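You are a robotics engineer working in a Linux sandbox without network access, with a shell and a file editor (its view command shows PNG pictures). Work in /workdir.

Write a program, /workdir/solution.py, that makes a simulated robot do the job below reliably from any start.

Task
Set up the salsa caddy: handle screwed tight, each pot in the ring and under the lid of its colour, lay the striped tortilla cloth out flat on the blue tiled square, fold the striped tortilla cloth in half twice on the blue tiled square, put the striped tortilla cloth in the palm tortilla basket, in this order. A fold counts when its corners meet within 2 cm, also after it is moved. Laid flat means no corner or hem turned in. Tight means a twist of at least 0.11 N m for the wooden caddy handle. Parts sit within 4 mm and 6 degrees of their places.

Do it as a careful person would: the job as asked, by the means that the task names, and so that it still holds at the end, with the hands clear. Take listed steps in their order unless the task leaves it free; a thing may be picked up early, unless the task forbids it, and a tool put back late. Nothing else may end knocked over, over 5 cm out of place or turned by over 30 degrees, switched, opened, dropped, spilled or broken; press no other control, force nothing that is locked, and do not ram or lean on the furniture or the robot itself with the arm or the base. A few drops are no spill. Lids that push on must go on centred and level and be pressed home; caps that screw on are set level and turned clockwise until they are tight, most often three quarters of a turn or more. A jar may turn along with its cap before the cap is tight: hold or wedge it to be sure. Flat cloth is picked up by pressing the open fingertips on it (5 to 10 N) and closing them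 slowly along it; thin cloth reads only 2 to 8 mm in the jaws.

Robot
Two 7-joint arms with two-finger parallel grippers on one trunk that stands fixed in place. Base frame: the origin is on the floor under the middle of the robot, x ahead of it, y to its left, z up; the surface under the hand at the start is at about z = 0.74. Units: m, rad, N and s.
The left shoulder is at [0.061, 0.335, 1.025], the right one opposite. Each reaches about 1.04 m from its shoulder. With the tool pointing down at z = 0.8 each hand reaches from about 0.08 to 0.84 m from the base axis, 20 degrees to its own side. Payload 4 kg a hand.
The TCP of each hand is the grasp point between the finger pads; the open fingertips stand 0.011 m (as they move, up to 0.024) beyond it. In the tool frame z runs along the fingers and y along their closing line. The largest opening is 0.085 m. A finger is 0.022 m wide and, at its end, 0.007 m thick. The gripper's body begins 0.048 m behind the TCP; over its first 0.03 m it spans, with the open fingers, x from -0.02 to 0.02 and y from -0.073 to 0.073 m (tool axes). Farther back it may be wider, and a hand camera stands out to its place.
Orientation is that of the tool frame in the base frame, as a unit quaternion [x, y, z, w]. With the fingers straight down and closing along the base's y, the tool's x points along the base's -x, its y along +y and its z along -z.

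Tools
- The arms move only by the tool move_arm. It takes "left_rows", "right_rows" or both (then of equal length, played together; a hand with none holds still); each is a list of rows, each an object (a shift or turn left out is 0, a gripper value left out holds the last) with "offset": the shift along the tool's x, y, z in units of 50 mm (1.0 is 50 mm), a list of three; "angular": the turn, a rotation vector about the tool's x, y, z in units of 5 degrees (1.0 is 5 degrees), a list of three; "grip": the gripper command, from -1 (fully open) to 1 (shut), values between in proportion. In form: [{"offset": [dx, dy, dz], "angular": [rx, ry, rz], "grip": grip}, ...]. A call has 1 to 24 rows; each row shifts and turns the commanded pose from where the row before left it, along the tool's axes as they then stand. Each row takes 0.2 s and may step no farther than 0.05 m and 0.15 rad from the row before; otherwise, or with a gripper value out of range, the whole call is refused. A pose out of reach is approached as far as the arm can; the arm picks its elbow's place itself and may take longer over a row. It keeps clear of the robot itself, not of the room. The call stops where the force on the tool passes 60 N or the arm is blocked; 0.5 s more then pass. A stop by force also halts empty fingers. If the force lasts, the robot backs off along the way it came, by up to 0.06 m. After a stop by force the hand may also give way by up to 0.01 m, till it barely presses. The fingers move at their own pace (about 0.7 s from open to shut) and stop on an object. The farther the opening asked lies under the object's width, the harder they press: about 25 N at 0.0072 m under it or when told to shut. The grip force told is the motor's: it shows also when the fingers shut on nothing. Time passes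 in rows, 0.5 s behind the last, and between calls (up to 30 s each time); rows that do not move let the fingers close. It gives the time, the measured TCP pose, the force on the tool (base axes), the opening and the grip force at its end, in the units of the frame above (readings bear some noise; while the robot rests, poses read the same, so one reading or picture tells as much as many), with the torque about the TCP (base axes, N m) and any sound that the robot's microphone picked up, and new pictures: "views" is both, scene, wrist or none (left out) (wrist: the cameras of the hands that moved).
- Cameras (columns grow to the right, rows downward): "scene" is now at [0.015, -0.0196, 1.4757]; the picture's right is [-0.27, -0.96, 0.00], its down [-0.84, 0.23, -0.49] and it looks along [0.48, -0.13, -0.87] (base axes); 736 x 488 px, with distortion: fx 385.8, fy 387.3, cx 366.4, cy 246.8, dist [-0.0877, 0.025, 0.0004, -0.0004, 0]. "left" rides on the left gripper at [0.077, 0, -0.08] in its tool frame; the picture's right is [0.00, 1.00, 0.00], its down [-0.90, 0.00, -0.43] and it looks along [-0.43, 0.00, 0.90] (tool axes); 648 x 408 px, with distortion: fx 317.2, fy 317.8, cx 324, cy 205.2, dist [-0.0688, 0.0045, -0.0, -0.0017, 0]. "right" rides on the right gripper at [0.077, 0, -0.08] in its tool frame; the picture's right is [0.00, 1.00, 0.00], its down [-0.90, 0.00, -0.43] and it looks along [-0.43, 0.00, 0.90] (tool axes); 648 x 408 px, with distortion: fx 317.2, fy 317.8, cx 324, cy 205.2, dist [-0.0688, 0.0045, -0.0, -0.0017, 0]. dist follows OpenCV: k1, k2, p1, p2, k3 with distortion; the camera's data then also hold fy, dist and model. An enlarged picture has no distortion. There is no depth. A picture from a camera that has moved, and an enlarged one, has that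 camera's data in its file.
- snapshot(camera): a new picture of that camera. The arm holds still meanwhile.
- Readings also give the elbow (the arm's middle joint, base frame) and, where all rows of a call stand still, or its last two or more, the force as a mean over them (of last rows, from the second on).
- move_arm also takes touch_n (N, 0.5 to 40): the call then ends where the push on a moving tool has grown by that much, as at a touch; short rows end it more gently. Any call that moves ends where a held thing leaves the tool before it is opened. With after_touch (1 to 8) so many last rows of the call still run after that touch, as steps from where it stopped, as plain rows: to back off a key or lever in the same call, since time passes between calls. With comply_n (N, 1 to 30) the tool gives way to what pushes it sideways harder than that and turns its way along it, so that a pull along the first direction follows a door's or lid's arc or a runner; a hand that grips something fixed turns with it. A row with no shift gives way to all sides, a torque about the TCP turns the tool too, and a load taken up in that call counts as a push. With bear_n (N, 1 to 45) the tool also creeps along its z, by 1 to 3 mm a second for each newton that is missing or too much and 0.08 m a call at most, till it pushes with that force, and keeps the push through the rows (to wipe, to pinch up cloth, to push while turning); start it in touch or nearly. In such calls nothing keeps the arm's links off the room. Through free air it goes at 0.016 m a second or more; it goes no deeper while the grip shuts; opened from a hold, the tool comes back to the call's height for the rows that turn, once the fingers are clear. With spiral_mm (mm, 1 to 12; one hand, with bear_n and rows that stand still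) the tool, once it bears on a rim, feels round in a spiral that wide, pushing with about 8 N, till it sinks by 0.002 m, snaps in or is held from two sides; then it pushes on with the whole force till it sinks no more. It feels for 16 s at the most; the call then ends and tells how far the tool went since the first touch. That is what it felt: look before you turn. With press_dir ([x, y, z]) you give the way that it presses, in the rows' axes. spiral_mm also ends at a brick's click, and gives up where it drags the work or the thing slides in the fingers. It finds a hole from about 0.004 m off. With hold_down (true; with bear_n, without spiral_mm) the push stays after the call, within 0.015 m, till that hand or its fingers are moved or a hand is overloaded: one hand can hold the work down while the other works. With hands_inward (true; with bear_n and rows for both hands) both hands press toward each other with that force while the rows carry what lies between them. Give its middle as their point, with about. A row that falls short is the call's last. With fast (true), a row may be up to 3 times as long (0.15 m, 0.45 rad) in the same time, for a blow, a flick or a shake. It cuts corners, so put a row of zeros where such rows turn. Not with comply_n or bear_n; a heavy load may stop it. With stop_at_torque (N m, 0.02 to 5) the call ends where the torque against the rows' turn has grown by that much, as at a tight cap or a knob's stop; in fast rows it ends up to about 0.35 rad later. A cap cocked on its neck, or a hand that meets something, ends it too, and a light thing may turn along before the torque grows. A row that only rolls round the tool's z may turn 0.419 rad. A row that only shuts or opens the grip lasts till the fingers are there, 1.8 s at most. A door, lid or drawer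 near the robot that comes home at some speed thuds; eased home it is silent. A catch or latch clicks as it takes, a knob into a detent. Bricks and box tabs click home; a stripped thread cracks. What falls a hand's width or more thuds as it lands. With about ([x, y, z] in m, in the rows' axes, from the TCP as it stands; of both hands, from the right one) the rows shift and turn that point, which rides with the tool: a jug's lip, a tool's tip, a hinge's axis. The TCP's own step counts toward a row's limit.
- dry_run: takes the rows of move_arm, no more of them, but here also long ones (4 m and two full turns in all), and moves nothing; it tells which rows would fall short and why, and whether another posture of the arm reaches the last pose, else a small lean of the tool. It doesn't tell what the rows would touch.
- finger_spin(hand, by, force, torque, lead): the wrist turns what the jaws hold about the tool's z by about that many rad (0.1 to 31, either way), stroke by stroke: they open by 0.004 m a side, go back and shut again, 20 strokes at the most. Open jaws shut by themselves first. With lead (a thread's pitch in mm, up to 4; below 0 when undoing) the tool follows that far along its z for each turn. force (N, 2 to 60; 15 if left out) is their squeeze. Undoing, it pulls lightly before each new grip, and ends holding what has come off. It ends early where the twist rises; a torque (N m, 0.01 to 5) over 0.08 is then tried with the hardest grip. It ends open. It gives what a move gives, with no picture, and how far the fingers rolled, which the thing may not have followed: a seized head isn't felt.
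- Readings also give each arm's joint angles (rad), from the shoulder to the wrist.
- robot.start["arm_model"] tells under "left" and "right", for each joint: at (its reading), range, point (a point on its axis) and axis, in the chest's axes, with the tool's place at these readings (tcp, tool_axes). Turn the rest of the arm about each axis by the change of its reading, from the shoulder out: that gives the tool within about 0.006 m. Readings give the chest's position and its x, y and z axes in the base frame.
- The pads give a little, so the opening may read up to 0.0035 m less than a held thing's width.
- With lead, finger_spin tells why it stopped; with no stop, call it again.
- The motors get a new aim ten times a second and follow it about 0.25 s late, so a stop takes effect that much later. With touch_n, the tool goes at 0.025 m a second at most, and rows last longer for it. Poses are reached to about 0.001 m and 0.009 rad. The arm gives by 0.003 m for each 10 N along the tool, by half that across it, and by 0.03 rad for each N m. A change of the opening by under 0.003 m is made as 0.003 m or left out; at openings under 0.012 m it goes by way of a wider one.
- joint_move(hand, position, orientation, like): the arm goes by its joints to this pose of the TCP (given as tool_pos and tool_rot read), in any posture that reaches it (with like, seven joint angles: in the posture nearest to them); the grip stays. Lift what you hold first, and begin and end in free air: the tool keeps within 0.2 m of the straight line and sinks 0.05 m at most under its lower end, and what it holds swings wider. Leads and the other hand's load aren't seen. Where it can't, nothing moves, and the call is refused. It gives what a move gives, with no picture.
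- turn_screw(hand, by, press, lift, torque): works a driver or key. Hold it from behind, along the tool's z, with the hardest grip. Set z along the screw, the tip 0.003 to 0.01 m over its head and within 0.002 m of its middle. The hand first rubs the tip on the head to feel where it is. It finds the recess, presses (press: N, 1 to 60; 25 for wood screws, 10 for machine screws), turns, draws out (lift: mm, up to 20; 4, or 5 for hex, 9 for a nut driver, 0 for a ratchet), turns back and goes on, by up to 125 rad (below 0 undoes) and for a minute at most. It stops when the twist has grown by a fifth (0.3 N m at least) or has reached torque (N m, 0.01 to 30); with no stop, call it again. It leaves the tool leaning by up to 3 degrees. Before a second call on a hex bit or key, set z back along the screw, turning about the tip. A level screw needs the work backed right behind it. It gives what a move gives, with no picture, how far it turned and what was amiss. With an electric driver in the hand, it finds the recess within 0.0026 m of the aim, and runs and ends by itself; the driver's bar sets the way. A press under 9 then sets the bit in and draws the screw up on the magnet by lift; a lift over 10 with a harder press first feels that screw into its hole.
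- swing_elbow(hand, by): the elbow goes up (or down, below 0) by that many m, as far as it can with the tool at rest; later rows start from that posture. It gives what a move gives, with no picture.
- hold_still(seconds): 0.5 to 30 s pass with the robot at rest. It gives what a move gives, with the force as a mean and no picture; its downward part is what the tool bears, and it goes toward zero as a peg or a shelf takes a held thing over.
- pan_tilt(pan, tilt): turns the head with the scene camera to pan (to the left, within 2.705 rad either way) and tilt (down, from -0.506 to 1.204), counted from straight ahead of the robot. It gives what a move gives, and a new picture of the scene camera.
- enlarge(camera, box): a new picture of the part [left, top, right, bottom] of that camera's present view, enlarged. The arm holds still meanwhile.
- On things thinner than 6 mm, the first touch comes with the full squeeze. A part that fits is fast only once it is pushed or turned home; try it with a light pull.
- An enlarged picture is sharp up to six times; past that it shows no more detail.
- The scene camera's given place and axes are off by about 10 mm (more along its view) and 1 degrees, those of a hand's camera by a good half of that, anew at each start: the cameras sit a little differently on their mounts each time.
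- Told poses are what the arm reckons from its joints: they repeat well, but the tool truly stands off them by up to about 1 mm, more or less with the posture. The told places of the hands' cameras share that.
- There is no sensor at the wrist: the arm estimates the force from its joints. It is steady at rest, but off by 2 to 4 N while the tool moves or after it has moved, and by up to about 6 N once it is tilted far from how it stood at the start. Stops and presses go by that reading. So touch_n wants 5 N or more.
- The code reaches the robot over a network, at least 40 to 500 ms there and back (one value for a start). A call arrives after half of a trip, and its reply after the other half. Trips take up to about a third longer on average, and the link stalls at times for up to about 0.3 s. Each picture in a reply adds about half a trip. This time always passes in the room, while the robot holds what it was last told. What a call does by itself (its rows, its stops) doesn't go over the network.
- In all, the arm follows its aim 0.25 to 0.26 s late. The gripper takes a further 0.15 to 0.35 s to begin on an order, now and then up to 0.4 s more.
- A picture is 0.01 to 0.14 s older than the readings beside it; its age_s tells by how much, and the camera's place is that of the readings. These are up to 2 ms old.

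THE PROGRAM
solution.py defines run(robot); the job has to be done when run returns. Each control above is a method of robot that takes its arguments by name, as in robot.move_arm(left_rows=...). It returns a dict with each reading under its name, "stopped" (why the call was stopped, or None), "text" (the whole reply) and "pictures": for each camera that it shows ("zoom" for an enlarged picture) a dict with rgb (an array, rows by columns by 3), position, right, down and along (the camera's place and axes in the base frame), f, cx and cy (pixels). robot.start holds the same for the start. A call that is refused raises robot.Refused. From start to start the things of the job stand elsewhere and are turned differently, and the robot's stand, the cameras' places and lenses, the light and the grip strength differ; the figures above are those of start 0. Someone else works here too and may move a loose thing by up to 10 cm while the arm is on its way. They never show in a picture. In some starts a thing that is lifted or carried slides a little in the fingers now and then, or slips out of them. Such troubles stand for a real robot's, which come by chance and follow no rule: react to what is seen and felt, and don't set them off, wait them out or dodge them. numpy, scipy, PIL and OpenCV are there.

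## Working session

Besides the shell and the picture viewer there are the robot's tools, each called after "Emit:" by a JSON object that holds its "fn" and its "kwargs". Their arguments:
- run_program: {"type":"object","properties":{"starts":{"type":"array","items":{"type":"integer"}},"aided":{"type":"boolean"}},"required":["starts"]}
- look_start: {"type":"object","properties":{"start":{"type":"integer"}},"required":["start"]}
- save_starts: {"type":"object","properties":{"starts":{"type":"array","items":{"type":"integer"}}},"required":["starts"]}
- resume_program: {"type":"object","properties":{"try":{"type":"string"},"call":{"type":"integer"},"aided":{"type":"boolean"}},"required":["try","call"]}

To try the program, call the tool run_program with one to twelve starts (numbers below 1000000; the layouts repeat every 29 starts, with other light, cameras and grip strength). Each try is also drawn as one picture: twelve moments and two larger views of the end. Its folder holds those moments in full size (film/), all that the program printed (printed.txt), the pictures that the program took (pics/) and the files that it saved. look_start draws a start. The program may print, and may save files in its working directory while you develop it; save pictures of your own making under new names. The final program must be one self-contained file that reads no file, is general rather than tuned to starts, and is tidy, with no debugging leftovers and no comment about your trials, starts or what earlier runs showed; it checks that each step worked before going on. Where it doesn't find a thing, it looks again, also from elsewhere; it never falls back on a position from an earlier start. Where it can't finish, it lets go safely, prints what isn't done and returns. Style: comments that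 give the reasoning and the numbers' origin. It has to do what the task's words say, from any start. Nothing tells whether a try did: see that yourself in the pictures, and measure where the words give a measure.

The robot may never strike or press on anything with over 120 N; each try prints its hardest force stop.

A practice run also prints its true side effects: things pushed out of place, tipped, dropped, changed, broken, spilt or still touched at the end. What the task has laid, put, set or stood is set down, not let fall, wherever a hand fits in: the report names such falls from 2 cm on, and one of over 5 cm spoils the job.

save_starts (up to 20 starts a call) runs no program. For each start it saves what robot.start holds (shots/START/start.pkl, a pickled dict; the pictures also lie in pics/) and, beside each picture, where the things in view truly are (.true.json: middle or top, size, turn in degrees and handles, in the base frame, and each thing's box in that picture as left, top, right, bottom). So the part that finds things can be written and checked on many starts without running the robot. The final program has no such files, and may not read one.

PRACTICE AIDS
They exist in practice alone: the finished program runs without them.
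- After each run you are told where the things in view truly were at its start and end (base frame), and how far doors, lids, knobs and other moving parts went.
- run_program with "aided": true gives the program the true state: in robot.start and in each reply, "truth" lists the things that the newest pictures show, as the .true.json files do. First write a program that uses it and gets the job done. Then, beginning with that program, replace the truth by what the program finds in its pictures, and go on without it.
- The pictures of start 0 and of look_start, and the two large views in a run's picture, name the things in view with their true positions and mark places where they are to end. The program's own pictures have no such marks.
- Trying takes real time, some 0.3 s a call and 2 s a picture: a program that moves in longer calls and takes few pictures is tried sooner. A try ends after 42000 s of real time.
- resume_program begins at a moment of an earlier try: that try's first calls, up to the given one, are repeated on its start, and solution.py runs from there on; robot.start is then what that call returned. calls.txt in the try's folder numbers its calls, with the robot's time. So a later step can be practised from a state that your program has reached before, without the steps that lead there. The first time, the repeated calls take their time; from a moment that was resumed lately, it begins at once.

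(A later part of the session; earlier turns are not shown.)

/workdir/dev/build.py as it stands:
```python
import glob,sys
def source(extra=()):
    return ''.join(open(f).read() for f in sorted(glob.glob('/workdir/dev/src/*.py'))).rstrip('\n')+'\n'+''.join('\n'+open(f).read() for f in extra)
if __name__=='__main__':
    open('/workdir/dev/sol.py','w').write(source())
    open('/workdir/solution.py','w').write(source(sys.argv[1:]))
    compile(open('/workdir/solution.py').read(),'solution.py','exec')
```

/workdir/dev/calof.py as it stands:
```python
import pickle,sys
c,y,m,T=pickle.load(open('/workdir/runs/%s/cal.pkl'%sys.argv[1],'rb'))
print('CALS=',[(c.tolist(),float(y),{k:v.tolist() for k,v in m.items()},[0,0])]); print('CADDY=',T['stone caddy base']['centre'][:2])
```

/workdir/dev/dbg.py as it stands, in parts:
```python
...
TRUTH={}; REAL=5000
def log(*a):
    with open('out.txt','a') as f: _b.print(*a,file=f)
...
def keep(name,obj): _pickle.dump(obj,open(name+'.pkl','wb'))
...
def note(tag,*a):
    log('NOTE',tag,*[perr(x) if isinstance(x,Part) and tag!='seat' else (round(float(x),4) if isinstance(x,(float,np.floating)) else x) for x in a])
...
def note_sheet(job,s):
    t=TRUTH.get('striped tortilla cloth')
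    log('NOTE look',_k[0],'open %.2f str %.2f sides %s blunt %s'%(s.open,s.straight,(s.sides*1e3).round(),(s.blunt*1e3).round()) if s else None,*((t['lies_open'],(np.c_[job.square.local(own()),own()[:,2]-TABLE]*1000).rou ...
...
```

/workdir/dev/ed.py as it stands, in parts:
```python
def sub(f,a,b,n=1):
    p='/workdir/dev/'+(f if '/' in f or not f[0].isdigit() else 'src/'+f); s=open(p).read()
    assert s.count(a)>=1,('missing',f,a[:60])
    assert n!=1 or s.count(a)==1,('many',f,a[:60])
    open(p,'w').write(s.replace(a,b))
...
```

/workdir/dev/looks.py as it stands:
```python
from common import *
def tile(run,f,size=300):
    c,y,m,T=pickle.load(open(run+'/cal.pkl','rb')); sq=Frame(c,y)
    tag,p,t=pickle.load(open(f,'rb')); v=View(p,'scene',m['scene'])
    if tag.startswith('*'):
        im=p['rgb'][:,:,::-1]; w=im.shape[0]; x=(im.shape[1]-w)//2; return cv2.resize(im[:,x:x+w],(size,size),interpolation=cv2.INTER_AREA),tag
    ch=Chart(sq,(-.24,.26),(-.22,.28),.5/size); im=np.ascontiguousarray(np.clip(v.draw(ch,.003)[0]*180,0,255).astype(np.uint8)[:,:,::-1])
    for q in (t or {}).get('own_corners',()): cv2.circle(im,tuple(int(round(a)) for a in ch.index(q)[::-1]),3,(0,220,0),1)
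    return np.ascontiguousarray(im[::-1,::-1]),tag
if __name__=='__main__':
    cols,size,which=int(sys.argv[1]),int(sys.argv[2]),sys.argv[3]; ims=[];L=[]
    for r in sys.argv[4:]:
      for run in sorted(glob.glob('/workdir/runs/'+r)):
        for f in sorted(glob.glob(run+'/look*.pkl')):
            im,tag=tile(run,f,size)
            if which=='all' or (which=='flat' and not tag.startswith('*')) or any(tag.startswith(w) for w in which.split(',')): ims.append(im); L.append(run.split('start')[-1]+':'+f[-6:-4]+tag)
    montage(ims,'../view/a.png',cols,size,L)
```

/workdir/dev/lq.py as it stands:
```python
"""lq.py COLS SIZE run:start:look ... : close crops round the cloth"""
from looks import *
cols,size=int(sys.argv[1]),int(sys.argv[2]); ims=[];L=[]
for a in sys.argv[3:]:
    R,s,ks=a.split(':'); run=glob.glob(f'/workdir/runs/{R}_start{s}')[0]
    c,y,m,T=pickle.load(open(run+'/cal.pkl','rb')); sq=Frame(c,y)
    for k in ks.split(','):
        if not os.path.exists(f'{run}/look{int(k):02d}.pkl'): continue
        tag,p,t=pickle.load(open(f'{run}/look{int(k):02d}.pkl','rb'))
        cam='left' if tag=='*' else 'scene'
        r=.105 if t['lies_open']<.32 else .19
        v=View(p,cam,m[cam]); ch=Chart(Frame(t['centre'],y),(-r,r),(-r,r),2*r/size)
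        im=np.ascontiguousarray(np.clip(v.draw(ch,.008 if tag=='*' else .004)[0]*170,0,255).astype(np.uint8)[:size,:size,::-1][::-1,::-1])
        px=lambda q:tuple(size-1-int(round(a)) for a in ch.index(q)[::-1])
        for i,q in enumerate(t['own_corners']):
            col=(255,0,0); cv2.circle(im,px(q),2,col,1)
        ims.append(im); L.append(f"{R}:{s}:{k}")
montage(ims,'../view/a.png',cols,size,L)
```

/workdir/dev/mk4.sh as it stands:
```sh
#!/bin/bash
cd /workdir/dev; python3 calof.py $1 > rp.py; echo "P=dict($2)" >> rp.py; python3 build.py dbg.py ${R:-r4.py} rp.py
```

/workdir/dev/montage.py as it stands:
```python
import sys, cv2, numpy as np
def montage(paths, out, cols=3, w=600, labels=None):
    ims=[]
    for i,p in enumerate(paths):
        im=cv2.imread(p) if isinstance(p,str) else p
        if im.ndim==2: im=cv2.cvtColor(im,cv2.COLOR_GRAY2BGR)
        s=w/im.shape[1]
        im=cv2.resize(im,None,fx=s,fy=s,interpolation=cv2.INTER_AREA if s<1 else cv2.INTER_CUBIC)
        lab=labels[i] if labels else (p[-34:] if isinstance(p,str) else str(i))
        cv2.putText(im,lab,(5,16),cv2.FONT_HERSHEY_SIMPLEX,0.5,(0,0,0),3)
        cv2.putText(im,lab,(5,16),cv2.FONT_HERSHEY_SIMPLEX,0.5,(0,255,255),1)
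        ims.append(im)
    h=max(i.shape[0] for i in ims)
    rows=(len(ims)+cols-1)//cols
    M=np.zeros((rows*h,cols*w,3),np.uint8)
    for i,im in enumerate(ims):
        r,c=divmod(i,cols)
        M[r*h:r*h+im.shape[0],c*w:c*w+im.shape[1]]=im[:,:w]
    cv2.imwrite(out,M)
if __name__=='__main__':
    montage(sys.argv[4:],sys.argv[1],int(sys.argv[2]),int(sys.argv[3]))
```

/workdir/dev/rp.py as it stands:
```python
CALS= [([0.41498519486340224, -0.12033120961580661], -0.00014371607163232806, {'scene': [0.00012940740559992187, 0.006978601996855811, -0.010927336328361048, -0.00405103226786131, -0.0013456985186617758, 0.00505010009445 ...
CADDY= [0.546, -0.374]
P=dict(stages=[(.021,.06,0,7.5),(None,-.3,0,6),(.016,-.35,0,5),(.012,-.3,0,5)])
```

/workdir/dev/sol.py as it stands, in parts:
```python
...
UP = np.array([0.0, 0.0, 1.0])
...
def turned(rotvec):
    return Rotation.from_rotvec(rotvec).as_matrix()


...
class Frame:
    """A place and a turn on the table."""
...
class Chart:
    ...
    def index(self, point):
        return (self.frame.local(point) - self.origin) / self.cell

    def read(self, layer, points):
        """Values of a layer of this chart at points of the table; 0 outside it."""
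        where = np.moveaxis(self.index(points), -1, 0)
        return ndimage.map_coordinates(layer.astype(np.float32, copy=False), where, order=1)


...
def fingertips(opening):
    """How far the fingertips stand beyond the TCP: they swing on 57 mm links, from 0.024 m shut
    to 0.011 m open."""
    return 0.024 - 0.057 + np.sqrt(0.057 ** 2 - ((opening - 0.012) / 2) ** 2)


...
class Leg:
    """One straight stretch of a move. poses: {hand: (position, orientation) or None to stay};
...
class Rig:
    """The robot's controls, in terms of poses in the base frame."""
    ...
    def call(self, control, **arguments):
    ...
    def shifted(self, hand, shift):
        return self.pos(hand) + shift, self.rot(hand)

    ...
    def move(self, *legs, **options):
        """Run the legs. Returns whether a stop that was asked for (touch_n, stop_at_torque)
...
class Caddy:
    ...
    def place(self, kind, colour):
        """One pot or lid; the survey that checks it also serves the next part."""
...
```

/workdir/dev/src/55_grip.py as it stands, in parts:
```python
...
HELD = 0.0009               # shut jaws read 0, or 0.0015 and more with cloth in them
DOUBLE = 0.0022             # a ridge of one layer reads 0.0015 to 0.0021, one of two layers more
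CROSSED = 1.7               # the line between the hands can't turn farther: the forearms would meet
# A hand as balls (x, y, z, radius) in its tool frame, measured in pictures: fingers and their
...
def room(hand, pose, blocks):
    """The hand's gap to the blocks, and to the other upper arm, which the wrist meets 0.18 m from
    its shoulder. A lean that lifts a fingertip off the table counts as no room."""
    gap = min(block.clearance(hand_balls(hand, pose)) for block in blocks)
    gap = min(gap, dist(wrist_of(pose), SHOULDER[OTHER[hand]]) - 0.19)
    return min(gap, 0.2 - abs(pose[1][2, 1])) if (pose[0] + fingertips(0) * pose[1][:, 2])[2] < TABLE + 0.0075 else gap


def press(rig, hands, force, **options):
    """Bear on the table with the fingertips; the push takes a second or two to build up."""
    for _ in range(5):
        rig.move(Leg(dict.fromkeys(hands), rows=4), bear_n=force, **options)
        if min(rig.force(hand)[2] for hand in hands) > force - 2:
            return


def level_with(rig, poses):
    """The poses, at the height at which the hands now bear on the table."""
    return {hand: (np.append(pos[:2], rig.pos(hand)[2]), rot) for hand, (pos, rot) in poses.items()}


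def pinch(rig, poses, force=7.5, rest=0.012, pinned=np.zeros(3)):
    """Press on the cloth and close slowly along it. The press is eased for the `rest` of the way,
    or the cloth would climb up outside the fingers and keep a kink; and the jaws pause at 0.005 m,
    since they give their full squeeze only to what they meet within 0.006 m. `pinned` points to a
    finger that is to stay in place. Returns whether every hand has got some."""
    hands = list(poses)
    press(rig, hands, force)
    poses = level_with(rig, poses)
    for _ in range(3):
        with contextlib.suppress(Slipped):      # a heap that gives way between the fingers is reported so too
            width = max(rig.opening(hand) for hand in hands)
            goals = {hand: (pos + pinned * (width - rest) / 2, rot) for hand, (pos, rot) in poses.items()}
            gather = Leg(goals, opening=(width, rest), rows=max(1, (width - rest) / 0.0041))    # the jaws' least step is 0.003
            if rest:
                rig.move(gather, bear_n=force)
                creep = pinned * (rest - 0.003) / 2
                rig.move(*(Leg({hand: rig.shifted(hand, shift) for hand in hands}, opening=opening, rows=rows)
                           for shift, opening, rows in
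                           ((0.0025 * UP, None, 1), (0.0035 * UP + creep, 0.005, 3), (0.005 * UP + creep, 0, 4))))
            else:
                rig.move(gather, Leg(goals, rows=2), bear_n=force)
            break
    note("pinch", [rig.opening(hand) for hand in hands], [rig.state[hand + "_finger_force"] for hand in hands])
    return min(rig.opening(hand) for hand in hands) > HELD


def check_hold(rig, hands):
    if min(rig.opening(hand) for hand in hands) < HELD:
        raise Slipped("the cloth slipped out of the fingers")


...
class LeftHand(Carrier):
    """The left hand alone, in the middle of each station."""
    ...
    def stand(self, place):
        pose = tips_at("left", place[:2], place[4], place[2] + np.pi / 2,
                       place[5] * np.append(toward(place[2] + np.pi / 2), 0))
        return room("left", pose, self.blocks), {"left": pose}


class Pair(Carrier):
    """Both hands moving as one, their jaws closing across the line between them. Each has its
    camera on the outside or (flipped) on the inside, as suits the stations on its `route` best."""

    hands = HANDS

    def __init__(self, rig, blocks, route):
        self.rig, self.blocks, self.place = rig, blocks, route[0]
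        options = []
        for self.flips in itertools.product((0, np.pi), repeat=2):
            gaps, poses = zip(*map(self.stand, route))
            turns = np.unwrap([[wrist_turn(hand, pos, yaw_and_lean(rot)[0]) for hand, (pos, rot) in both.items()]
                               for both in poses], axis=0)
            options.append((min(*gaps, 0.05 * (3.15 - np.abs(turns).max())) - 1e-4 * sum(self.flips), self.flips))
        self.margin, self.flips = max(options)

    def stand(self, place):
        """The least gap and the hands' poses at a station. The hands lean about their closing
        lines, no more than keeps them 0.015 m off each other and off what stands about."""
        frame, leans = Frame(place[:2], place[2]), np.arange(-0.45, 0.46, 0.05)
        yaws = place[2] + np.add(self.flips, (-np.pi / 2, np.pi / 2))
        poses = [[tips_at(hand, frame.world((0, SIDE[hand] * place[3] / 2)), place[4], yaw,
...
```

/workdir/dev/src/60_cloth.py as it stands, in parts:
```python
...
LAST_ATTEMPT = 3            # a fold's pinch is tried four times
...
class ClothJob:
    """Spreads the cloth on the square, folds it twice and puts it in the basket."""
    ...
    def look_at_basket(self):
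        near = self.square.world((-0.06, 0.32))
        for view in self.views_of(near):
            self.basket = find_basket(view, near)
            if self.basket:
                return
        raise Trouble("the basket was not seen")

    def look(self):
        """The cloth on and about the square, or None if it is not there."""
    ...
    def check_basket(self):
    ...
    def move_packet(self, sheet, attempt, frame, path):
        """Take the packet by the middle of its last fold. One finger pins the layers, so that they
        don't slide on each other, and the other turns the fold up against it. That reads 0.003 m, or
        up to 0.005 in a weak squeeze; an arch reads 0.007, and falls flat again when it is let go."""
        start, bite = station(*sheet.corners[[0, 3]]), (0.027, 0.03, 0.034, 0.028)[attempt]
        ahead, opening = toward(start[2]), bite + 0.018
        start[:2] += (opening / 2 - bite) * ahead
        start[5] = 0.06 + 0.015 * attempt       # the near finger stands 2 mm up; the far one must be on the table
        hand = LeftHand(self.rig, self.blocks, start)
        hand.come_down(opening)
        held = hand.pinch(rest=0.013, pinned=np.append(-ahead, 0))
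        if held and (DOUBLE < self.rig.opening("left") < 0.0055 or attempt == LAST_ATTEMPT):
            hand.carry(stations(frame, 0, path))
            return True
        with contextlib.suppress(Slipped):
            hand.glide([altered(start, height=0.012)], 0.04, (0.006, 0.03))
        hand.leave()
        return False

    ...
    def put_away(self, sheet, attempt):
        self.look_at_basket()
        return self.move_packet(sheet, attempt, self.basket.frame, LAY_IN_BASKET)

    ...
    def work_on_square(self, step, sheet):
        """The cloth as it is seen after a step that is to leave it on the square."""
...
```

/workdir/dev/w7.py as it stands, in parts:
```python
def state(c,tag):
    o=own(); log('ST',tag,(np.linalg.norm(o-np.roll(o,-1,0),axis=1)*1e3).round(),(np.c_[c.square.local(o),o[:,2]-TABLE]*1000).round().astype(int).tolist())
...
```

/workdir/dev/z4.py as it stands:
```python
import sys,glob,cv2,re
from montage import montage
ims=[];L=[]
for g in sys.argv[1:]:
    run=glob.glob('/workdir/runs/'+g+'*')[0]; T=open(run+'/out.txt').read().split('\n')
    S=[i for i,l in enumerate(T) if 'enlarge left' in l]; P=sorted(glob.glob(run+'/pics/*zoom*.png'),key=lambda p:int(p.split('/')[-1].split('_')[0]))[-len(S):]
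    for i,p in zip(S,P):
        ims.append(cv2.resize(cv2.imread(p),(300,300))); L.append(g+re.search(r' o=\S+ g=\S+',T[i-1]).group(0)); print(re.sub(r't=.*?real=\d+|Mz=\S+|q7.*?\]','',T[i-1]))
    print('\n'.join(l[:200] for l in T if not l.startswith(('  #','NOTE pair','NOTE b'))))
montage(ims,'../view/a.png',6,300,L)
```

View /workdir/view/a.png

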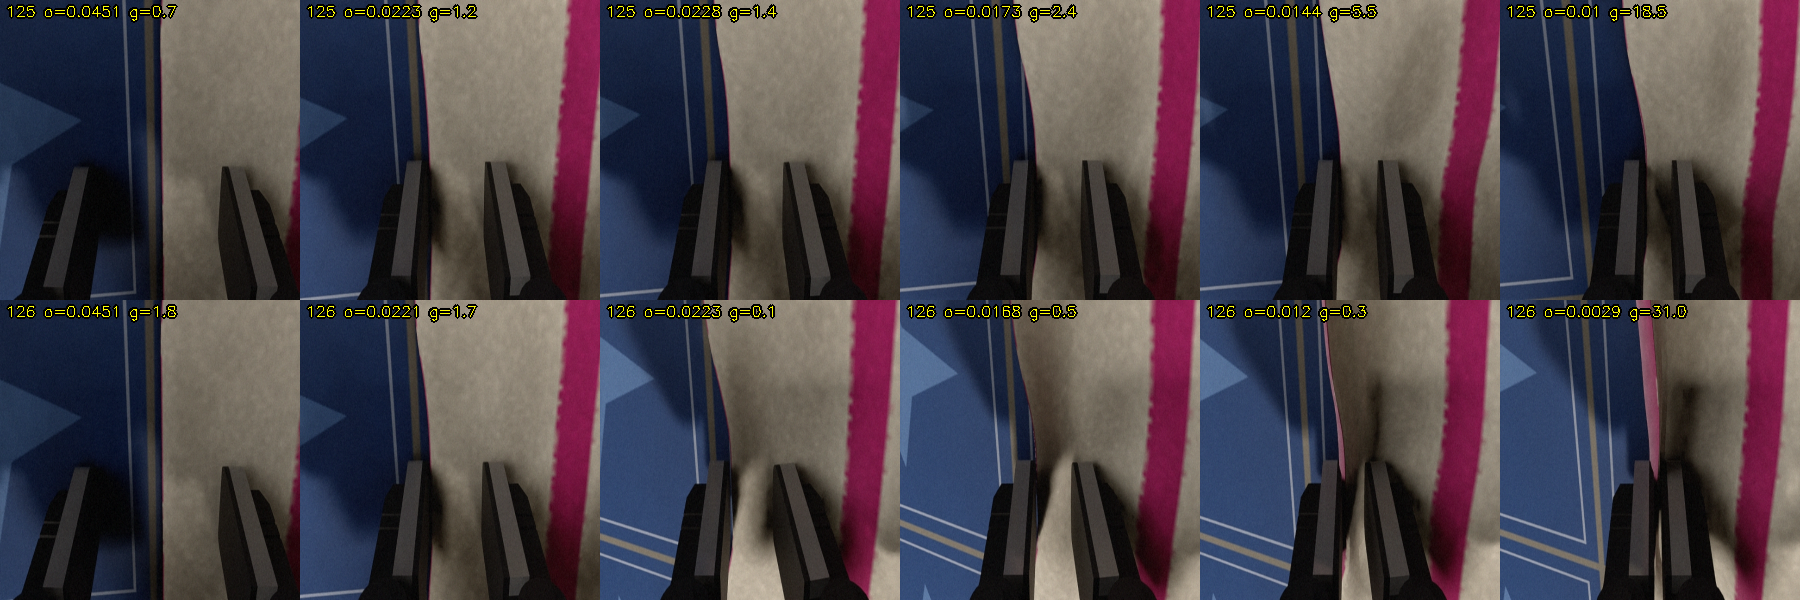

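```bash
cd /workdir/dev; cp -r src src_123; cat > /tmp/e.py <<'E'
from ed import *
f='src/55_grip.py'
s=open(f).read()
a=s.index("def pinch(rig, poses"); b=s.index("def check_hold")
s=s[:a]+'''def ease_shut(rig, hands, creep=0):
    """Shut the jaws while the press is eased, or the cloth would climb up outside the fingers and keep a
    kink. They pause at 0.005 m, since they give their full squeeze only to what they meet within 0.006 m."""
    steps = (0.0025 * UP, None, 1), (0.0035 * UP + creep, 0.005, 3), (0.005 * UP + creep, 0, 4)
    rig.move(*(Leg({hand: rig.shifted(hand, shift) for hand in hands}, opening=opening, rows=rows)
               for shift, opening, rows in steps))


def pinch(rig, poses, force=7.5, rest=0.012):
    """Press on the cloth and close slowly along it, till the `rest` of the opening is left.
    Returns whether every hand has got some."""
    hands = list(poses)
    press(rig, hands, force)
    poses = level_with(rig, poses)
    for _ in range(3):
        with contextlib.suppress(Slipped):      # a heap that gives way between the fingers is reported so too
            width = max(rig.opening(hand) for hand in hands)
            gather = Leg(poses, opening=(width, rest), rows=max(1, (width - rest) / JAW_STEP))
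            if rest:
                rig.move(gather, bear_n=force)
                ease_shut(rig, hands)
            else:
                rig.move(gather, Leg(poses, rows=2), bear_n=force)
            break
    note("pinch", [rig.opening(hand) for hand in hands], [rig.state[hand + "_finger_force"] for hand in hands])
    return min(rig.opening(hand) for hand in hands) > HELD


'''+s[b:]
open(f,'w').write(s)
sub(f,"CROSSED = 1.7 ","JAW_STEP = 0.0041           # slow closing, a row; the jaws make no step under 0.003 m\nCROSSED = 1.7 ")
sub(f,'''        return room("left", pose, self.blocks), {"left": pose}
''','''        return room("left", pose, self.blocks), {"left": pose}

    def turn_up(self):
        """The near finger pins a packet's layers, so that they don't slide on each other, and the far one
        pushes the fold against it. Pushed flat along the table the fold would jam, so the hand rocks
        back on the pin: the far pad then lifts the fold, and it turns up between the jaws."""
        rig, frame = self.rig, Frame(self.place[:2], self.place[2])
        ahead, across = (np.append(axis, 0) for axis in frame.axes)
        pos, level = self.stand(self.place)[1]["left"]

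        def near_tip(rot, opening):
            return rot @ [0, -np.sign(level[:, 1] @ ahead) * (opening / 2 + 0.003), fingertips(0.02)]

        press(rig, self.hands, 7.5)
        pin = pos + near_tip(level, rig.opening("left"))
        for opening, rock, force in ((0.021, 0, 7.5), (None, 0.36, 6), (0.016, 0.41, 5), (0.012, 0.36, 5)):
            width, rot = rig.opening("left"), turned(-rock * across) @ level
            pin[2] = (rig.pos("left") + near_tip(rig.rot("left"), width))[2]
            jaws = {"opening": (width, opening), "rows": max(1, (width - opening) / JAW_STEP)} if opening else {}
            with contextlib.suppress(Slipped):      # the fold is meant to give way
                rig.move(Leg({"left": (pin - near_tip(rot, opening or width), rot)}, 0.1, **jaws), bear_n=force)
        ease_shut(rig, self.hands, -0.005 * ahead)
        note("pinch", [rig.opening("left")], [rig.state["left_finger_force"]])
''')
f='src/60_cloth.py'
sub(f,'''        held = hand.pinch(rest=0.013, pinned=np.append(-ahead, 0))
        if held and (DOUBLE < self.rig.opening("left") < 0.0055 or attempt == LAST_ATTEMPT):
''','''        hand.turn_up()
        if DOUBLE < self.rig.opening("left") < 0.0055:
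''')
E
PYTHONPATH=. python3 /tmp/e.py; cat > r5.py <<'E'
PEEK=False
def shot(rig): rig.call('enlarge',camera='left',box=[184,80,464,360])
_es=ease_shut
def ease_shut(rig,*a): shot(rig); _es(rig,*a); shot(rig)
def run(robot):
    rig=Rig(robot); rig.head=rig.call('snapshot',camera='scene')['pictures']['scene']
    c,y,m,b=CALS[0]; sq=Frame(c,y); rig.mounts={k:np.array(v) for k,v in m.items()}
    keep('cal',(sq.centre,sq.yaw,rig.mounts,TRUTH)); log('P',P)
    try:
        c=ClothJob(rig,sq,np.array(CADDY))
        sheet=c.look(); c.look_at_basket(); note_sheet(c,sheet)
        if P.get('fold'): sheet=c.work_on_square(c.fold_second,sheet)
        sheet.corners=sheet.corners+P.get('err',0)
        if not P.get('go'): LeftHand.carry=lambda *a:None
        c.put_away(sheet,0)
        if P.get('go'): c.check_basket()
    except Exception: log(_tb.format_exc())
E
R=r5.py ./mk4.sh 123_start278 "err=(.004,.008)"
```

```text
(no output)
```

Emit:
{"fn": "resume_program", "kwargs": {"try": "123_start278", "call": 145, "aided": true}}

```text
start 278: the program ran to its end; ended at 367 s after 18 calls; force stops 0; side effects: tortilla cloth is still touched; picture: runs/127_start278/film.png
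truly, at the start (base frame, m): stone caddy base middle [0.546, -0.374, 0.756], turned 176.0 degrees; red salsa pot middle [0.387, -0.33, 0.769], turned 163.0 degrees; red pot lid middle [0.286, -0.434, 0.763], turned -91.0 degrees; green salsa pot middle [0.366, -0.435, 0.769], turned -91.0 degrees; green pot lid middle [0.279, -0.573, 0.763], turned -56.0 degrees; white cream pot middle [0.365, -0.513, 0.769], turned -91.0 degrees; white pot lid middle [0.283, -0.349, 0.763], turned -58.0 degrees; wooden caddy handle middle [0.355, -0.591, 0.81], turned -91.0 degrees; striped tortilla cloth middle [0.617, 0.272, 0.758], its own corners [[0.746, 0.277, 0.743], [0.654, 0.31, 0.741], [0.538, 0.228, 0.741], [0.678, 0.244, 0.774]], 20% lying open; blue tiled square top [0.415, -0.12, 0.74], turned 90.0 degrees; tortilla basket top [0.332, 0.186, 0.745], turned -96.0 degrees; palm tortilla basket middle [0.332, 0.186, 0.76], turned -96.0 degrees; purple prep board middle [0.326, -0.471, 0.744], turned -91.0 degrees; caddy leaflet middle [0.814, -0.194, 0.873], turned -81.0 degrees
truly, at the end (base frame, m): stone caddy base middle [0.546, -0.374, 0.756], turned 176.0 degrees; red salsa pot middle [0.387, -0.33, 0.769], turned 163.0 degrees; red pot lid middle [0.286, -0.434, 0.763], turned -91.0 degrees; green salsa pot middle [0.366, -0.435, 0.769], turned -91.0 degrees; green pot lid middle [0.279, -0.573, 0.763], turned -56.0 degrees; white cream pot middle [0.365, -0.513, 0.769], turned -91.0 degrees; white pot lid middle [0.283, -0.349, 0.763], turned -58.0 degrees; wooden caddy handle middle [0.355, -0.591, 0.81], turned -91.0 degrees; striped tortilla cloth middle [0.388, -0.091, 0.743], its own corners [[0.318, -0.025, 0.743], [0.328, -0.017, 0.741], [0.317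, -0.02, 0.742], [0.315, -0.03, 0.741]], 25% lying open; blue tiled square top [0.415, -0.12, 0.74], turned 90.0 degrees; tortilla basket top [0.332, 0.186, 0.745], turned -96.0 degrees; palm tortilla basket middle [0.332, 0.186, 0.76], turned -96.0 degrees; purple prep board middle [0.326, -0.471, 0.744], turned -91.0 degrees; caddy leaflet middle [0.814, -0.194, 0.873], turned -81.0 degrees
```

```bash
cd /workdir/dev; R=r5.py ./mk4.sh 123_start278 "err=(-.004,-.008),go=1"
```

```text
(no output)
```

Emit:
{"fn": "resume_program", "kwargs": {"try": "123_start278", "call": 145, "aided": true}}

```text
start 278: the program ran to its end; ended at 390 s after 29 calls; force stops 0; side effects: none; picture: runs/128_start278/film.png
truly, at the start (base frame, m): stone caddy base middle [0.546, -0.374, 0.756], turned 176.0 degrees; red salsa pot middle [0.387, -0.33, 0.769], turned 163.0 degrees; red pot lid middle [0.286, -0.434, 0.763], turned -91.0 degrees; green salsa pot middle [0.366, -0.435, 0.769], turned -91.0 degrees; green pot lid middle [0.279, -0.573, 0.763], turned -56.0 degrees; white cream pot middle [0.365, -0.513, 0.769], turned -91.0 degrees; white pot lid middle [0.283, -0.349, 0.763], turned -58.0 degrees; wooden caddy handle middle [0.355, -0.591, 0.81], turned -91.0 degrees; striped tortilla cloth middle [0.617, 0.272, 0.758], its own corners [[0.746, 0.277, 0.743], [0.654, 0.31, 0.741], [0.538, 0.228, 0.741], [0.678, 0.244, 0.774]], 20% lying open; blue tiled square top [0.415, -0.12, 0.74], turned 90.0 degrees; tortilla basket top [0.332, 0.186, 0.745], turned -96.0 degrees; palm tortilla basket middle [0.332, 0.186, 0.76], turned -96.0 degrees; purple prep board middle [0.326, -0.471, 0.744], turned -91.0 degrees; caddy leaflet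 middle [0.814, -0.194, 0.873], turned -81.0 degrees
truly, at the end (base frame, m): stone caddy base middle [0.546, -0.374, 0.756], turned 176.0 degrees; red salsa pot middle [0.387, -0.33, 0.769], turned 163.0 degrees; red pot lid middle [0.286, -0.434, 0.763], turned -91.0 degrees; green salsa pot middle [0.366, -0.435, 0.769], turned -91.0 degrees; green pot lid middle [0.279, -0.573, 0.763], turned -56.0 degrees; white cream pot middle [0.365, -0.513, 0.769], turned -91.0 degrees; white pot lid middle [0.283, -0.349, 0.763], turned -58.0 degrees; wooden caddy handle middle [0.355, -0.591, 0.81], turned -91.0 degrees; striped tortilla cloth middle [0.339, 0.195, 0.749], its own corners [[0.299, 0.281, 0.746], [0.273, 0.265, 0.746], [0.272, 0.271, 0.747], [0.271, 0.263, 0.748]], 26% lying open; blue tiled square top [0.415, -0.12, 0.74], turned 90.0 degrees; tortilla basket top [0.332, 0.186, 0.745], turned -96.0 degrees; palm tortilla basket middle [0.332, 0.186, 0.76], turned -96.0 degrees; purple prep board middle [0.326, -0.471, 0.744], turned -91.0 degrees
```

```bash
cd /workdir/dev; timeout 60 python3 z4.py 127 128
```

```text
  #15 move_arm  {'bear_n': 5} l[2] p=[0.4471, -0.0893, 0.7684] F=[-0.1, -1.3, 1.9]  o=0.012 g=0.0  stopped in row 2 (left hand): the held thing left the tool; the commanded pose is now the measured one 
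  #17 move_arm   l[8] p=[0.4412, -0.0893, 0.7733] F=[-1.1, -1.4, 1.6]  o=0.0024 g=30.6   
P {'err': (0.004, 0.008)}
NOTE look 1 open 0.26 str 0.93 sides [153. 153. 149. 143.] blunt [2. 5. 5. 2.] 0.27 [[-92, 95, 3], [-81, 102, 1], [-93, 100, 2], [-94, 90, 1]]
NOTE pinch [0.0024] [30.6]

  #15 move_arm  {'bear_n': 5} l[1] p=[0.4413, -0.1047, 0.7679] F=[-0.6, -1.4, 6.8]  o=0.012 g=0.2   
  #17 move_arm   l[8] p=[0.4354, -0.1026, 0.7683] F=[0.7, -2.1, 1.4]  o=0.0029 g=30.6   
P {'err': (-0.004, -0.008), 'go': 1}
NOTE look 1 open 0.26 str 0.93 sides [153. 153. 149. 143.] blunt [2. 5. 5. 2.] 0.27 [[-92, 95, 3], [-81, 102, 1], [-93, 100, 2], [-94, 90, 1]]
NOTE pinch [0.0029] [30.6]
NOTE lifted [0.0029]
NOTE look 2 open 0.26 str 0.93 sides [152. 156. 146. 145.] blunt [5. 9. 3. 2.] 0.26 [[-116, 401, 6], [-142, 385, 6], [-143, 391, 7], [-144, 383, 8]]
```

View /workdir/view/a.png

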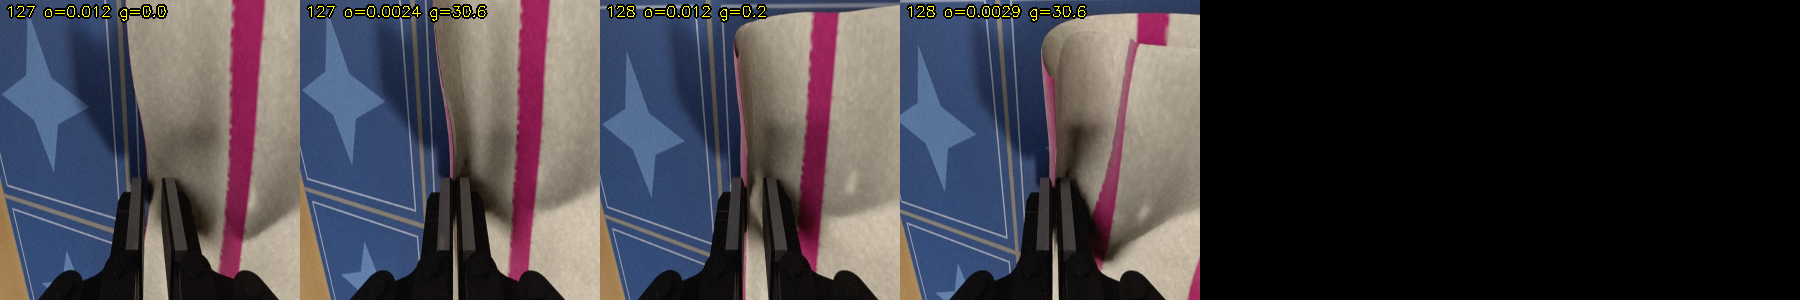

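```bash
cd /workdir/dev; timeout 200 python3 lq.py 5 380 128:278:2 123:246:14,34 123:256:12,22 123:285:11,26 123:304:33 123:249:15 123:306:9; grep -h "NOTE look" /workdir/runs/123_start246/out.txt | sed -n '14p;34p' | cut -c1-90;  grep -h "NOTE look" /workdir/runs/123_start256/out.txt | sed -n '12p;22p' | cut -c1-90; grep -h "NOTE look" /workdir/runs/123_start285/out.txt | sed -n '11p;26p' | cut -c1-90; grep -h "NOTE look 33" /workdir/runs/123_start304/out.txt | cut -c1-90
```

```text
NOTE look 14 open 0.25 str 0.88 sides [149. 150. 146. 144.] blunt [7. 4. 4. 3.] 0.26 [[-14
NOTE look 34 open 0.26 str 0.88 sides [159. 162. 147. 136.] blunt [ 4. 12.  7.  1.] 0.27 [
NOTE look 12 open 0.25 str 0.90 sides [151. 153. 146. 144.] blunt [4. 6. 2. 4.] 0.27 [[-15
NOTE look 22 open 0.26 str 0.95 sides [150. 147. 150. 148.] blunt [3. 3. 2. 3.] 0.25 [[-14
NOTE look 11 open 0.25 str 0.77 sides [151. 148. 149. 146.] blunt [6. 2. 1. 6.] 0.26 [[-15
NOTE look 26 open 0.25 str 0.95 sides [148. 147. 146. 148.] blunt [4. 3. 3. 3.] 0.26 [[-14
NOTE look 33 open 0.25 str 0.95 sides [148. 151. 148. 146.] blunt [1. 4. 2. 3.] 0.26 [[-14
```

View /workdir/view/a.png

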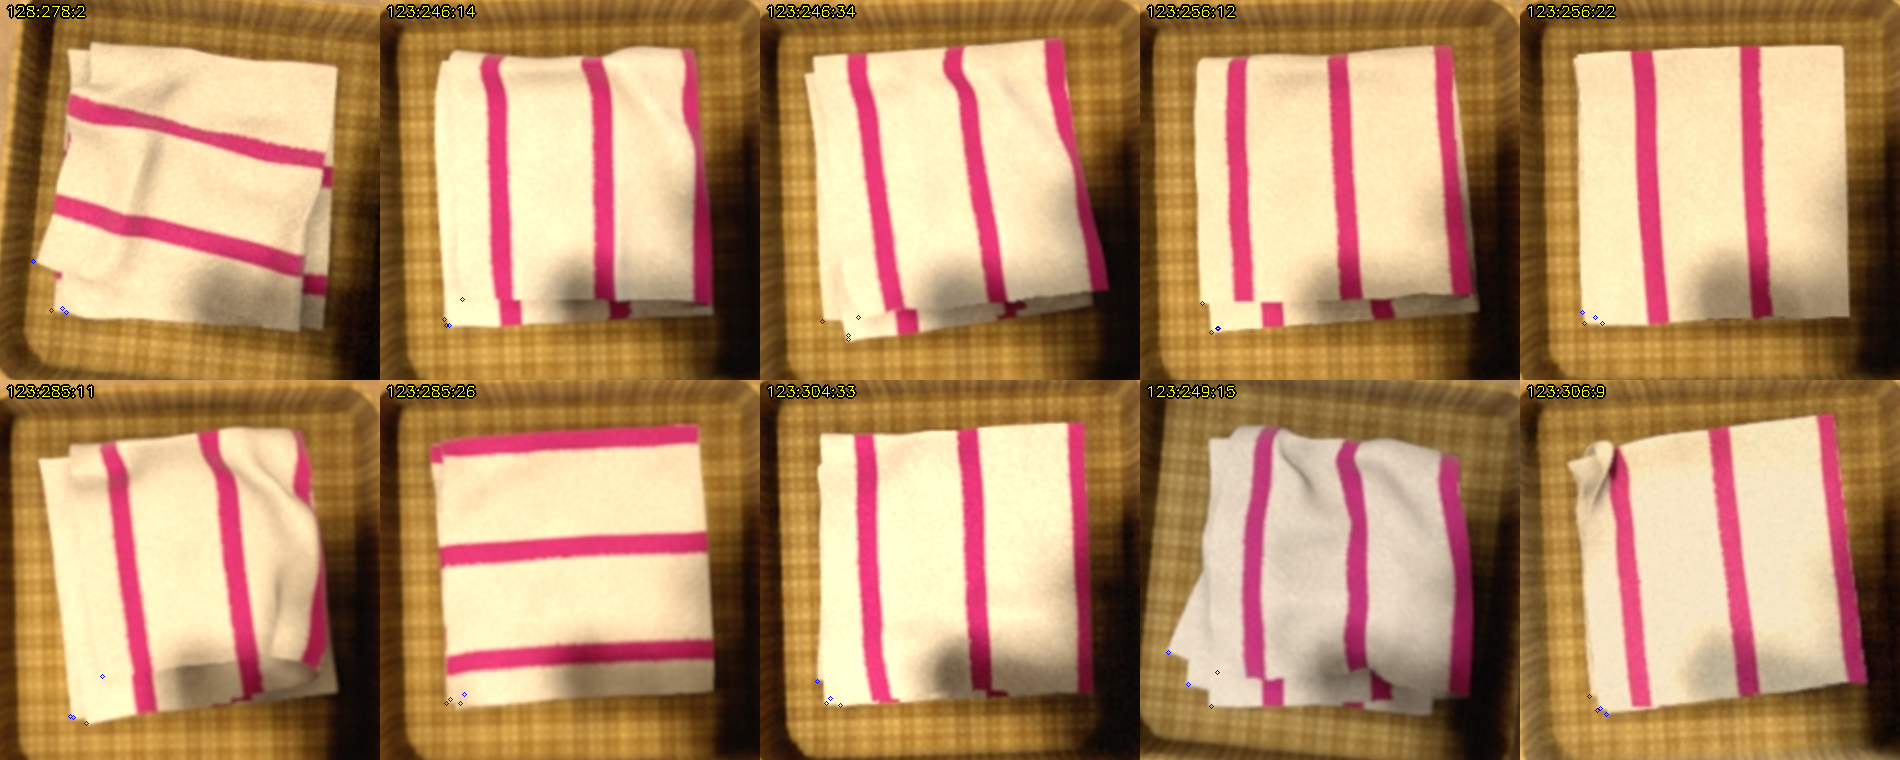

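```bash
cd /workdir/dev; sed -n '1,150p' src/50_sheet.py
```

```text
# ---------------------------------------------------------------- seeing the cloth

CLOTH = 0.295               # side of the cloth, measured as it lies flat
STRIPE_PITCH = CLOTH / 5
BASKET = 0.21               # outer side of the basket, whose corners are rounded by 0.03
BASKET_HEIGHT = 0.04
INSET = 0.032               # from a corner along the hem to a pinch: 2 cm of cloth stay beside the fingers


def fabric(rgb):
    """Masks of what has the cloth's colours, and of its magenta stripes alone. Ratios of the
    colours are used, since shadows leave them much as they are."""
    red, green, blue = np.log(np.moveaxis(cv2.GaussianBlur(rgb, (0, 0), 0.8), -1, 0) + 0.02)
    warmth, pink = red - blue, (red + blue) / 2 - green     # warmth: tiles under -0.2, cloth 0.15, wood 0.58
    striped = (pink > 0.08) & (warmth > 0.12) & (blue > green - 0.05) & (blue - green > 0.6 * pink - 0.15)
    return striped | ((warmth > -0.06) & (warmth < 0.35) & (np.abs(pink) < 0.1)), striped & (pink > 0.35)


def fabric_on_weave(rgb):
    """The same on a chart of the basket, which tints the cloth. The weave has far less blue than the
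    cloth in any light; Otsu's threshold parts the two."""
    stripes = fabric(rgb)[1]
    red, _, blue = np.moveaxis(cv2.GaussianBlur(rgb, (0, 0), 0.8), -1, 0)
    share = np.uint8(255 * blue / (red + blue + 0.01))
    least, _ = cv2.threshold(share[~grown(stripes, 2)], 0, 1, cv2.THRESH_OTSU)
    return grown(stripes, 1) | (share > least), stripes


def ramp(value, bad, good):
    """A mark that goes from 0 at `bad` to 1 at `good`."""
    return np.clip((value - bad) / (good - bad), 0, 1)


class Block:
    """Something that stands on the table: a box with rounded corners, or a cylinder.
    Of a hollow one only the wall is in the way."""

    def __init__(self, frame, width, radius, height, hollow=False):
        self.frame, self.radius, self.height, self.hollow = frame, radius, height, hollow
        self.straight = width / 2 - radius

    def outside(self, points):
        """How far points lie outside its outline; below 0 within."""
        past = np.abs(self.frame.local(points)) - self.straight
        return np.linalg.norm(np.maximum(past, 0), axis=-1) + np.minimum(past.max(axis=-1), 0) - self.radius

    def clearance(self, balls):
        """The least gap to any of the balls (x, y, z, radius)."""
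        beside = np.abs(self.outside(balls)) if self.hollow else np.maximum(self.outside(balls), 0)
        return np.min(np.hypot(beside, np.maximum(balls[:, 2] - TABLE - self.height, 0)) - balls[:, 3])

    def silhouette(self, view, chart, height):
        """1 where it covers a chart that is drawn at that height."""
        rim = self.frame.world(np.sign(OUTWARD) * self.straight + OUTWARD * self.radius)
        rays = np.concatenate([above(rim, 0.005), above(rim, self.height)]) - view.pos
        points = view.pos + rays * (TABLE + height - view.pos[2]) / rays[:, 2:]
        hull = cv2.convexHull(np.int32(chart.index(points)[:, ::-1] * 16))
        return cv2.fillConvexPoly(np.zeros(chart.xy.shape[:2], np.float32), hull, 1, shift=4)


def basket_at(frame):
    return Block(frame, BASKET, 0.03, BASKET_HEIGHT, hollow=True)


def find_basket(view, near):
    """The basket within 0.13 m of `near`: its opening, as a step up in yellow, is matched at every turn."""
    chart, small = (Chart(Frame(near), (-half, half), (-half, half), 0.002) for half in (0.289, 0.159))
    red, green, blue = np.log(np.moveaxis(cv2.GaussianBlur(view.draw(chart, BASKET_HEIGHT)[0], (0, 0), 1), -1, 0) + 0.01)
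    yellow = np.clip(2 * green - red - blue, 0.12, 0.45)        # wood 0.1 to 0.25, the weave 0.3 and more
    found = []
    for yaw in np.radians(np.arange(-44, 46, 2)):
        basket = basket_at(Frame(near, yaw))
        # The outer walls count for neither side, since they take on the colour of what they face.
        within, around = (area * (1 - cv2.GaussianBlur(area, (0, 0), 4)) for area in
                          (np.float32(basket.outside(small.xy) < -0.004), 1 - basket.silhouette(view, small, BASKET_HEIGHT)))
        _, best, _, place = cv2.minMaxLoc(cv2.matchTemplate(yellow, within / within.sum() - around / around.sum(), cv2.TM_CCORR))
        found.append((best, Frame(chart.point(place[::-1]) - small.origin, yaw)))
    contrast, frame = max(found, key=lambda entry: entry[0])
    note("basket", contrast, frame.centre, frame.yaw)
    return basket_at(frame) if contrast > 0.08 else None


def find_board(view, square):
    """The purple prep board right of the square, in a list that is empty if it is not seen."""
    chart = Chart(square, (-0.22, 0.1), (-0.5, -0.1), 0.002)
    rgb, seen = view.draw(chart, BOARD)
    red, green, blue = np.moveaxis(cv2.GaussianBlur(rgb, (0, 0), 1), -1, 0)
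    purple = main_blob(opened(seen & (np.minimum(red, blue) > 1.07 * green), 6))
    return [Block(*bounding_box(chart.xy[purple]), 0, BOARD)] if purple.any() else []


def find_stripes(view, chart, height):
    """Points of the largest cluster of the cloth's stripes. Nothing else in the room is magenta,
    whereas the floor beyond the table's edge has much the cloth's hue."""
    rgb, seen = view.draw(chart, height)
    stripes = opened(fabric(rgb)[1] & seen, 1)
    points = chart.xy[stripes & main_blob(grown(stripes, round(0.04 / chart.cell)), stripes)]
    return points if len(points) * chart.cell ** 2 > 3e-4 else None


class Tip:
    """A corner of the cloth's outline, with the directions of the two edges that leave it."""

    def __init__(self, sheet, index):
        self.index, self.point = index, sheet.along(index)
        self.edges = unit([sheet.along(index + 45 * way) - sheet.along(index + 6 * way) for way in (1, -1)])
        self.inward = unit(self.edges.sum(axis=0))
        self.angle = np.arccos(np.clip(self.edges[0] @ self.edges[1], -1, 1))
        # A true corner of the cloth is square, and has one stripe, which runs along one of its edges.
        # That stripe is 11 mm wide, and begins 18 mm from one hem and 30 mm from the opposite one.
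        steps = np.arange(0.006, 0.056, 0.002)
        patch = self.point + steps[:, None, None] * self.edges[0] + steps[:, None] * self.edges[1]
        stripes = sheet.chart.read(sheet.stripes, patch)
        band = (steps > 0.013) & (steps < 0.047)
        match = max(ndimage.maximum_filter1d(side[band], 5, axis=0).mean(axis=1).max() - 4 * side[~band].mean()
                    for side in (stripes, stripes.T))
        self.true = ramp(match, 0.4, 0.9) * ramp(abs(self.angle - np.pi / 2), 0.65, 0.25)


class Sheet:
    """The cloth as one view shows it on a chart. What the `hidden` blocks cover is left out,
    since the caddy's stone and its white pot have the cloth's hue."""

    def __init__(self, view, chart, hidden=(), height=0.003, masks=fabric):
        self.chart = chart
        rgb, seen = view.draw(chart, height)
        for block in hidden:
            seen &= block.silhouette(view, chart, height) == 0
        mask, stripes = masks(rgb)
        mask = main_blob(opened(closed(mask & seen, 1), round(0.004 / chart.cell)), stripes)
        self.mask = ndimage.binary_fill_holes(mask)
        self.stripes = stripes & self.mask
        if self.stripes.sum() * chart.cell ** 2 < 2e-4:
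            raise Trouble("the cloth was not seen")
        self.open = self.mask.sum() * (chart.cell / CLOTH) ** 2     # the share of it that lies open
        self.centre = chart.xy[self.mask].mean(axis=0)
        self.depth = ndimage.distance_transform_edt(self.mask) * chart.cell
        edge = ndimage.gaussian_filter1d(chart.point(outline(self.mask)), 1.5, axis=0, mode="wrap")
        length = np.concatenate([[0], np.cumsum(np.linalg.norm(np.diff(edge, axis=0), axis=1))])
        self.edge = np.stack([np.interp(np.arange(0, length[-1], 0.001), length, values) for values in edge.T], axis=1)

    def along(self, millimetres):
        """Points of the outline, which runs anticlockwise."""
        return self.edge[millimetres % len(self.edge)]

    def tips(self):
        ahead, behind = (np.roll(self.edge, shift, axis=0) - self.edge for shift in (-25, 25))
        angle = np.angle((behind @ [1, 1j]) / (ahead @ [1, 1j])) % (2 * np.pi)
        sharpest = (angle == ndimage.minimum_filter1d(angle, 45, mode="wrap")) & (angle < 2.65)
```

```bash
cd /workdir/dev; sed -i 's/^PEEK=False/PEEK=True/' r5.py; R=r5.py ./mk4.sh 123_start278 "go=1"; sed -n '150,190p' src/50_sheet.py; cat bt.py | head -30
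```

```text
        sharpest = (angle == ndimage.minimum_filter1d(angle, 45, mode="wrap")) & (angle < 2.65)
        return [Tip(self, index) for index in np.flatnonzero(sharpest)]

    def hem(self):
        """How much each point of the outline looks like a hem: stripes run along a hem or square
        to it, while a chance fold cuts them at any angle. Angles times four make the two alike."""
        down, across = np.gradient(cv2.GaussianBlur(np.float32(self.stripes), (0, 0), 1.5))
        slope = (down + 1j * across) * np.exp(1j * self.chart.frame.yaw) * (self.depth > 0.006)
        grain, weight = (ndimage.gaussian_filter(layer, 0.015 / self.chart.cell)
                         for layer in (slope ** 4, np.abs(slope) ** 4))
        grain /= weight + 1e-7
        tangent = unit(np.roll(self.edge, -12, axis=0) - np.roll(self.edge, 12, axis=0)) @ [1, 1j]
        rows, cols = np.round(self.chart.index(self.edge)).astype(int).T
        return np.real(grain[rows, cols] / tangent ** 4)

    def corners(self):
        """Where straight lines fitted to four sides meet: far left, near left, near right, far right."""
        frame, size = bounding_box(self.edge, self.chart.frame.yaw)
        local = frame.local(self.edge)
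        side = np.argmin(np.hstack([size / 2 - local, size / 2 + local]), axis=1)
        lines = []
        for number in range(4):
            dx, dy, x, y = cv2.fitLine(np.float32(self.edge[side == number] * 1000), cv2.DIST_L1, 0, 0.01, 0.001)[:, 0]
            lines.append(np.cross([x / 1000, y / 1000, 1], [dx, dy, 0]))
        meets = np.cross(lines, np.roll(lines, -1, axis=0))
        return meets[:, :2] / (meets[:, 2:] + 1e-9)

    @property
    def sides(self):
        """Lengths of the left, near, right and far side."""
        return np.linalg.norm(self.corners - np.roll(self.corners, -1, axis=0), axis=1)

    def ends(self):
        """The points of the outline that lie nearest to the corners."""
        return self.edge[np.linalg.norm(self.corners[:, None] - self.edge, axis=-1).argmin(axis=1)]

    @property
    def blunt(self):
"""bite vs reading"""
from looks import *
import re
rows=[]
for run in sorted(glob.glob('/workdir/runs/'+sys.argv[1])):
    c,y,m,T=pickle.load(open(run+'/cal.pkl','rb')); sq=Frame(c,y)
    k=None;P=[]
    for l in open(run+'/out.txt'):
        if l.startswith('NOTE look'): k=int(l.split()[2]);P=[]
        if 'bear_n' in l and ' p=' in l: P.append((np.array(eval(re.search(r' p=(\[.*?\])',l).group(1))),float(re.search(r' o=(-?[\d.]+)',l).group(1)),float(re.search(r' g=([\d.]+)',l).group(1)),eval(re.search(r' F=(\[.*?\])',l).group(1))))
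        if l.startswith('NOTE pinch'): pp=l[11:].strip()
        if l.startswith(('NOTE act put_away','NOTE act straighten')):
            tag,p,t=pickle.load(open(f'{run}/look{k:02d}.pkl','rb'))
            s=Sheet(View(p,'scene',m['scene']),Chart(sq,(-0.21,0.25),(-0.25,0.3),0.0015),())
            pos,o=P[-2][:2]; near=pos[0]-o/2
            e=s.edge[np.abs(s.edge[:,1]-pos[1])<0.012]; seen=e[e[:,0]>s.centre[0],0].mean()
            rows.append((round(1e3*(t['centre'][0]+0.073-near),1),round(1e3*(seen-near),1),round(1e3*(s.corners[[0,3],0].mean()-near),1),run[-3:],k,pp,'z %.1f'%(1e3*(pos[2]-TABLE-fingertips(o))),'end near %.1f'%(1e3*(P[-1][0][0]-P[-1][1]/2-near)),P[-1][1:3],P[-2][3][2],round(t['centre'][2]-.74,3)))
for r in sorted(rows): print(*r)
```

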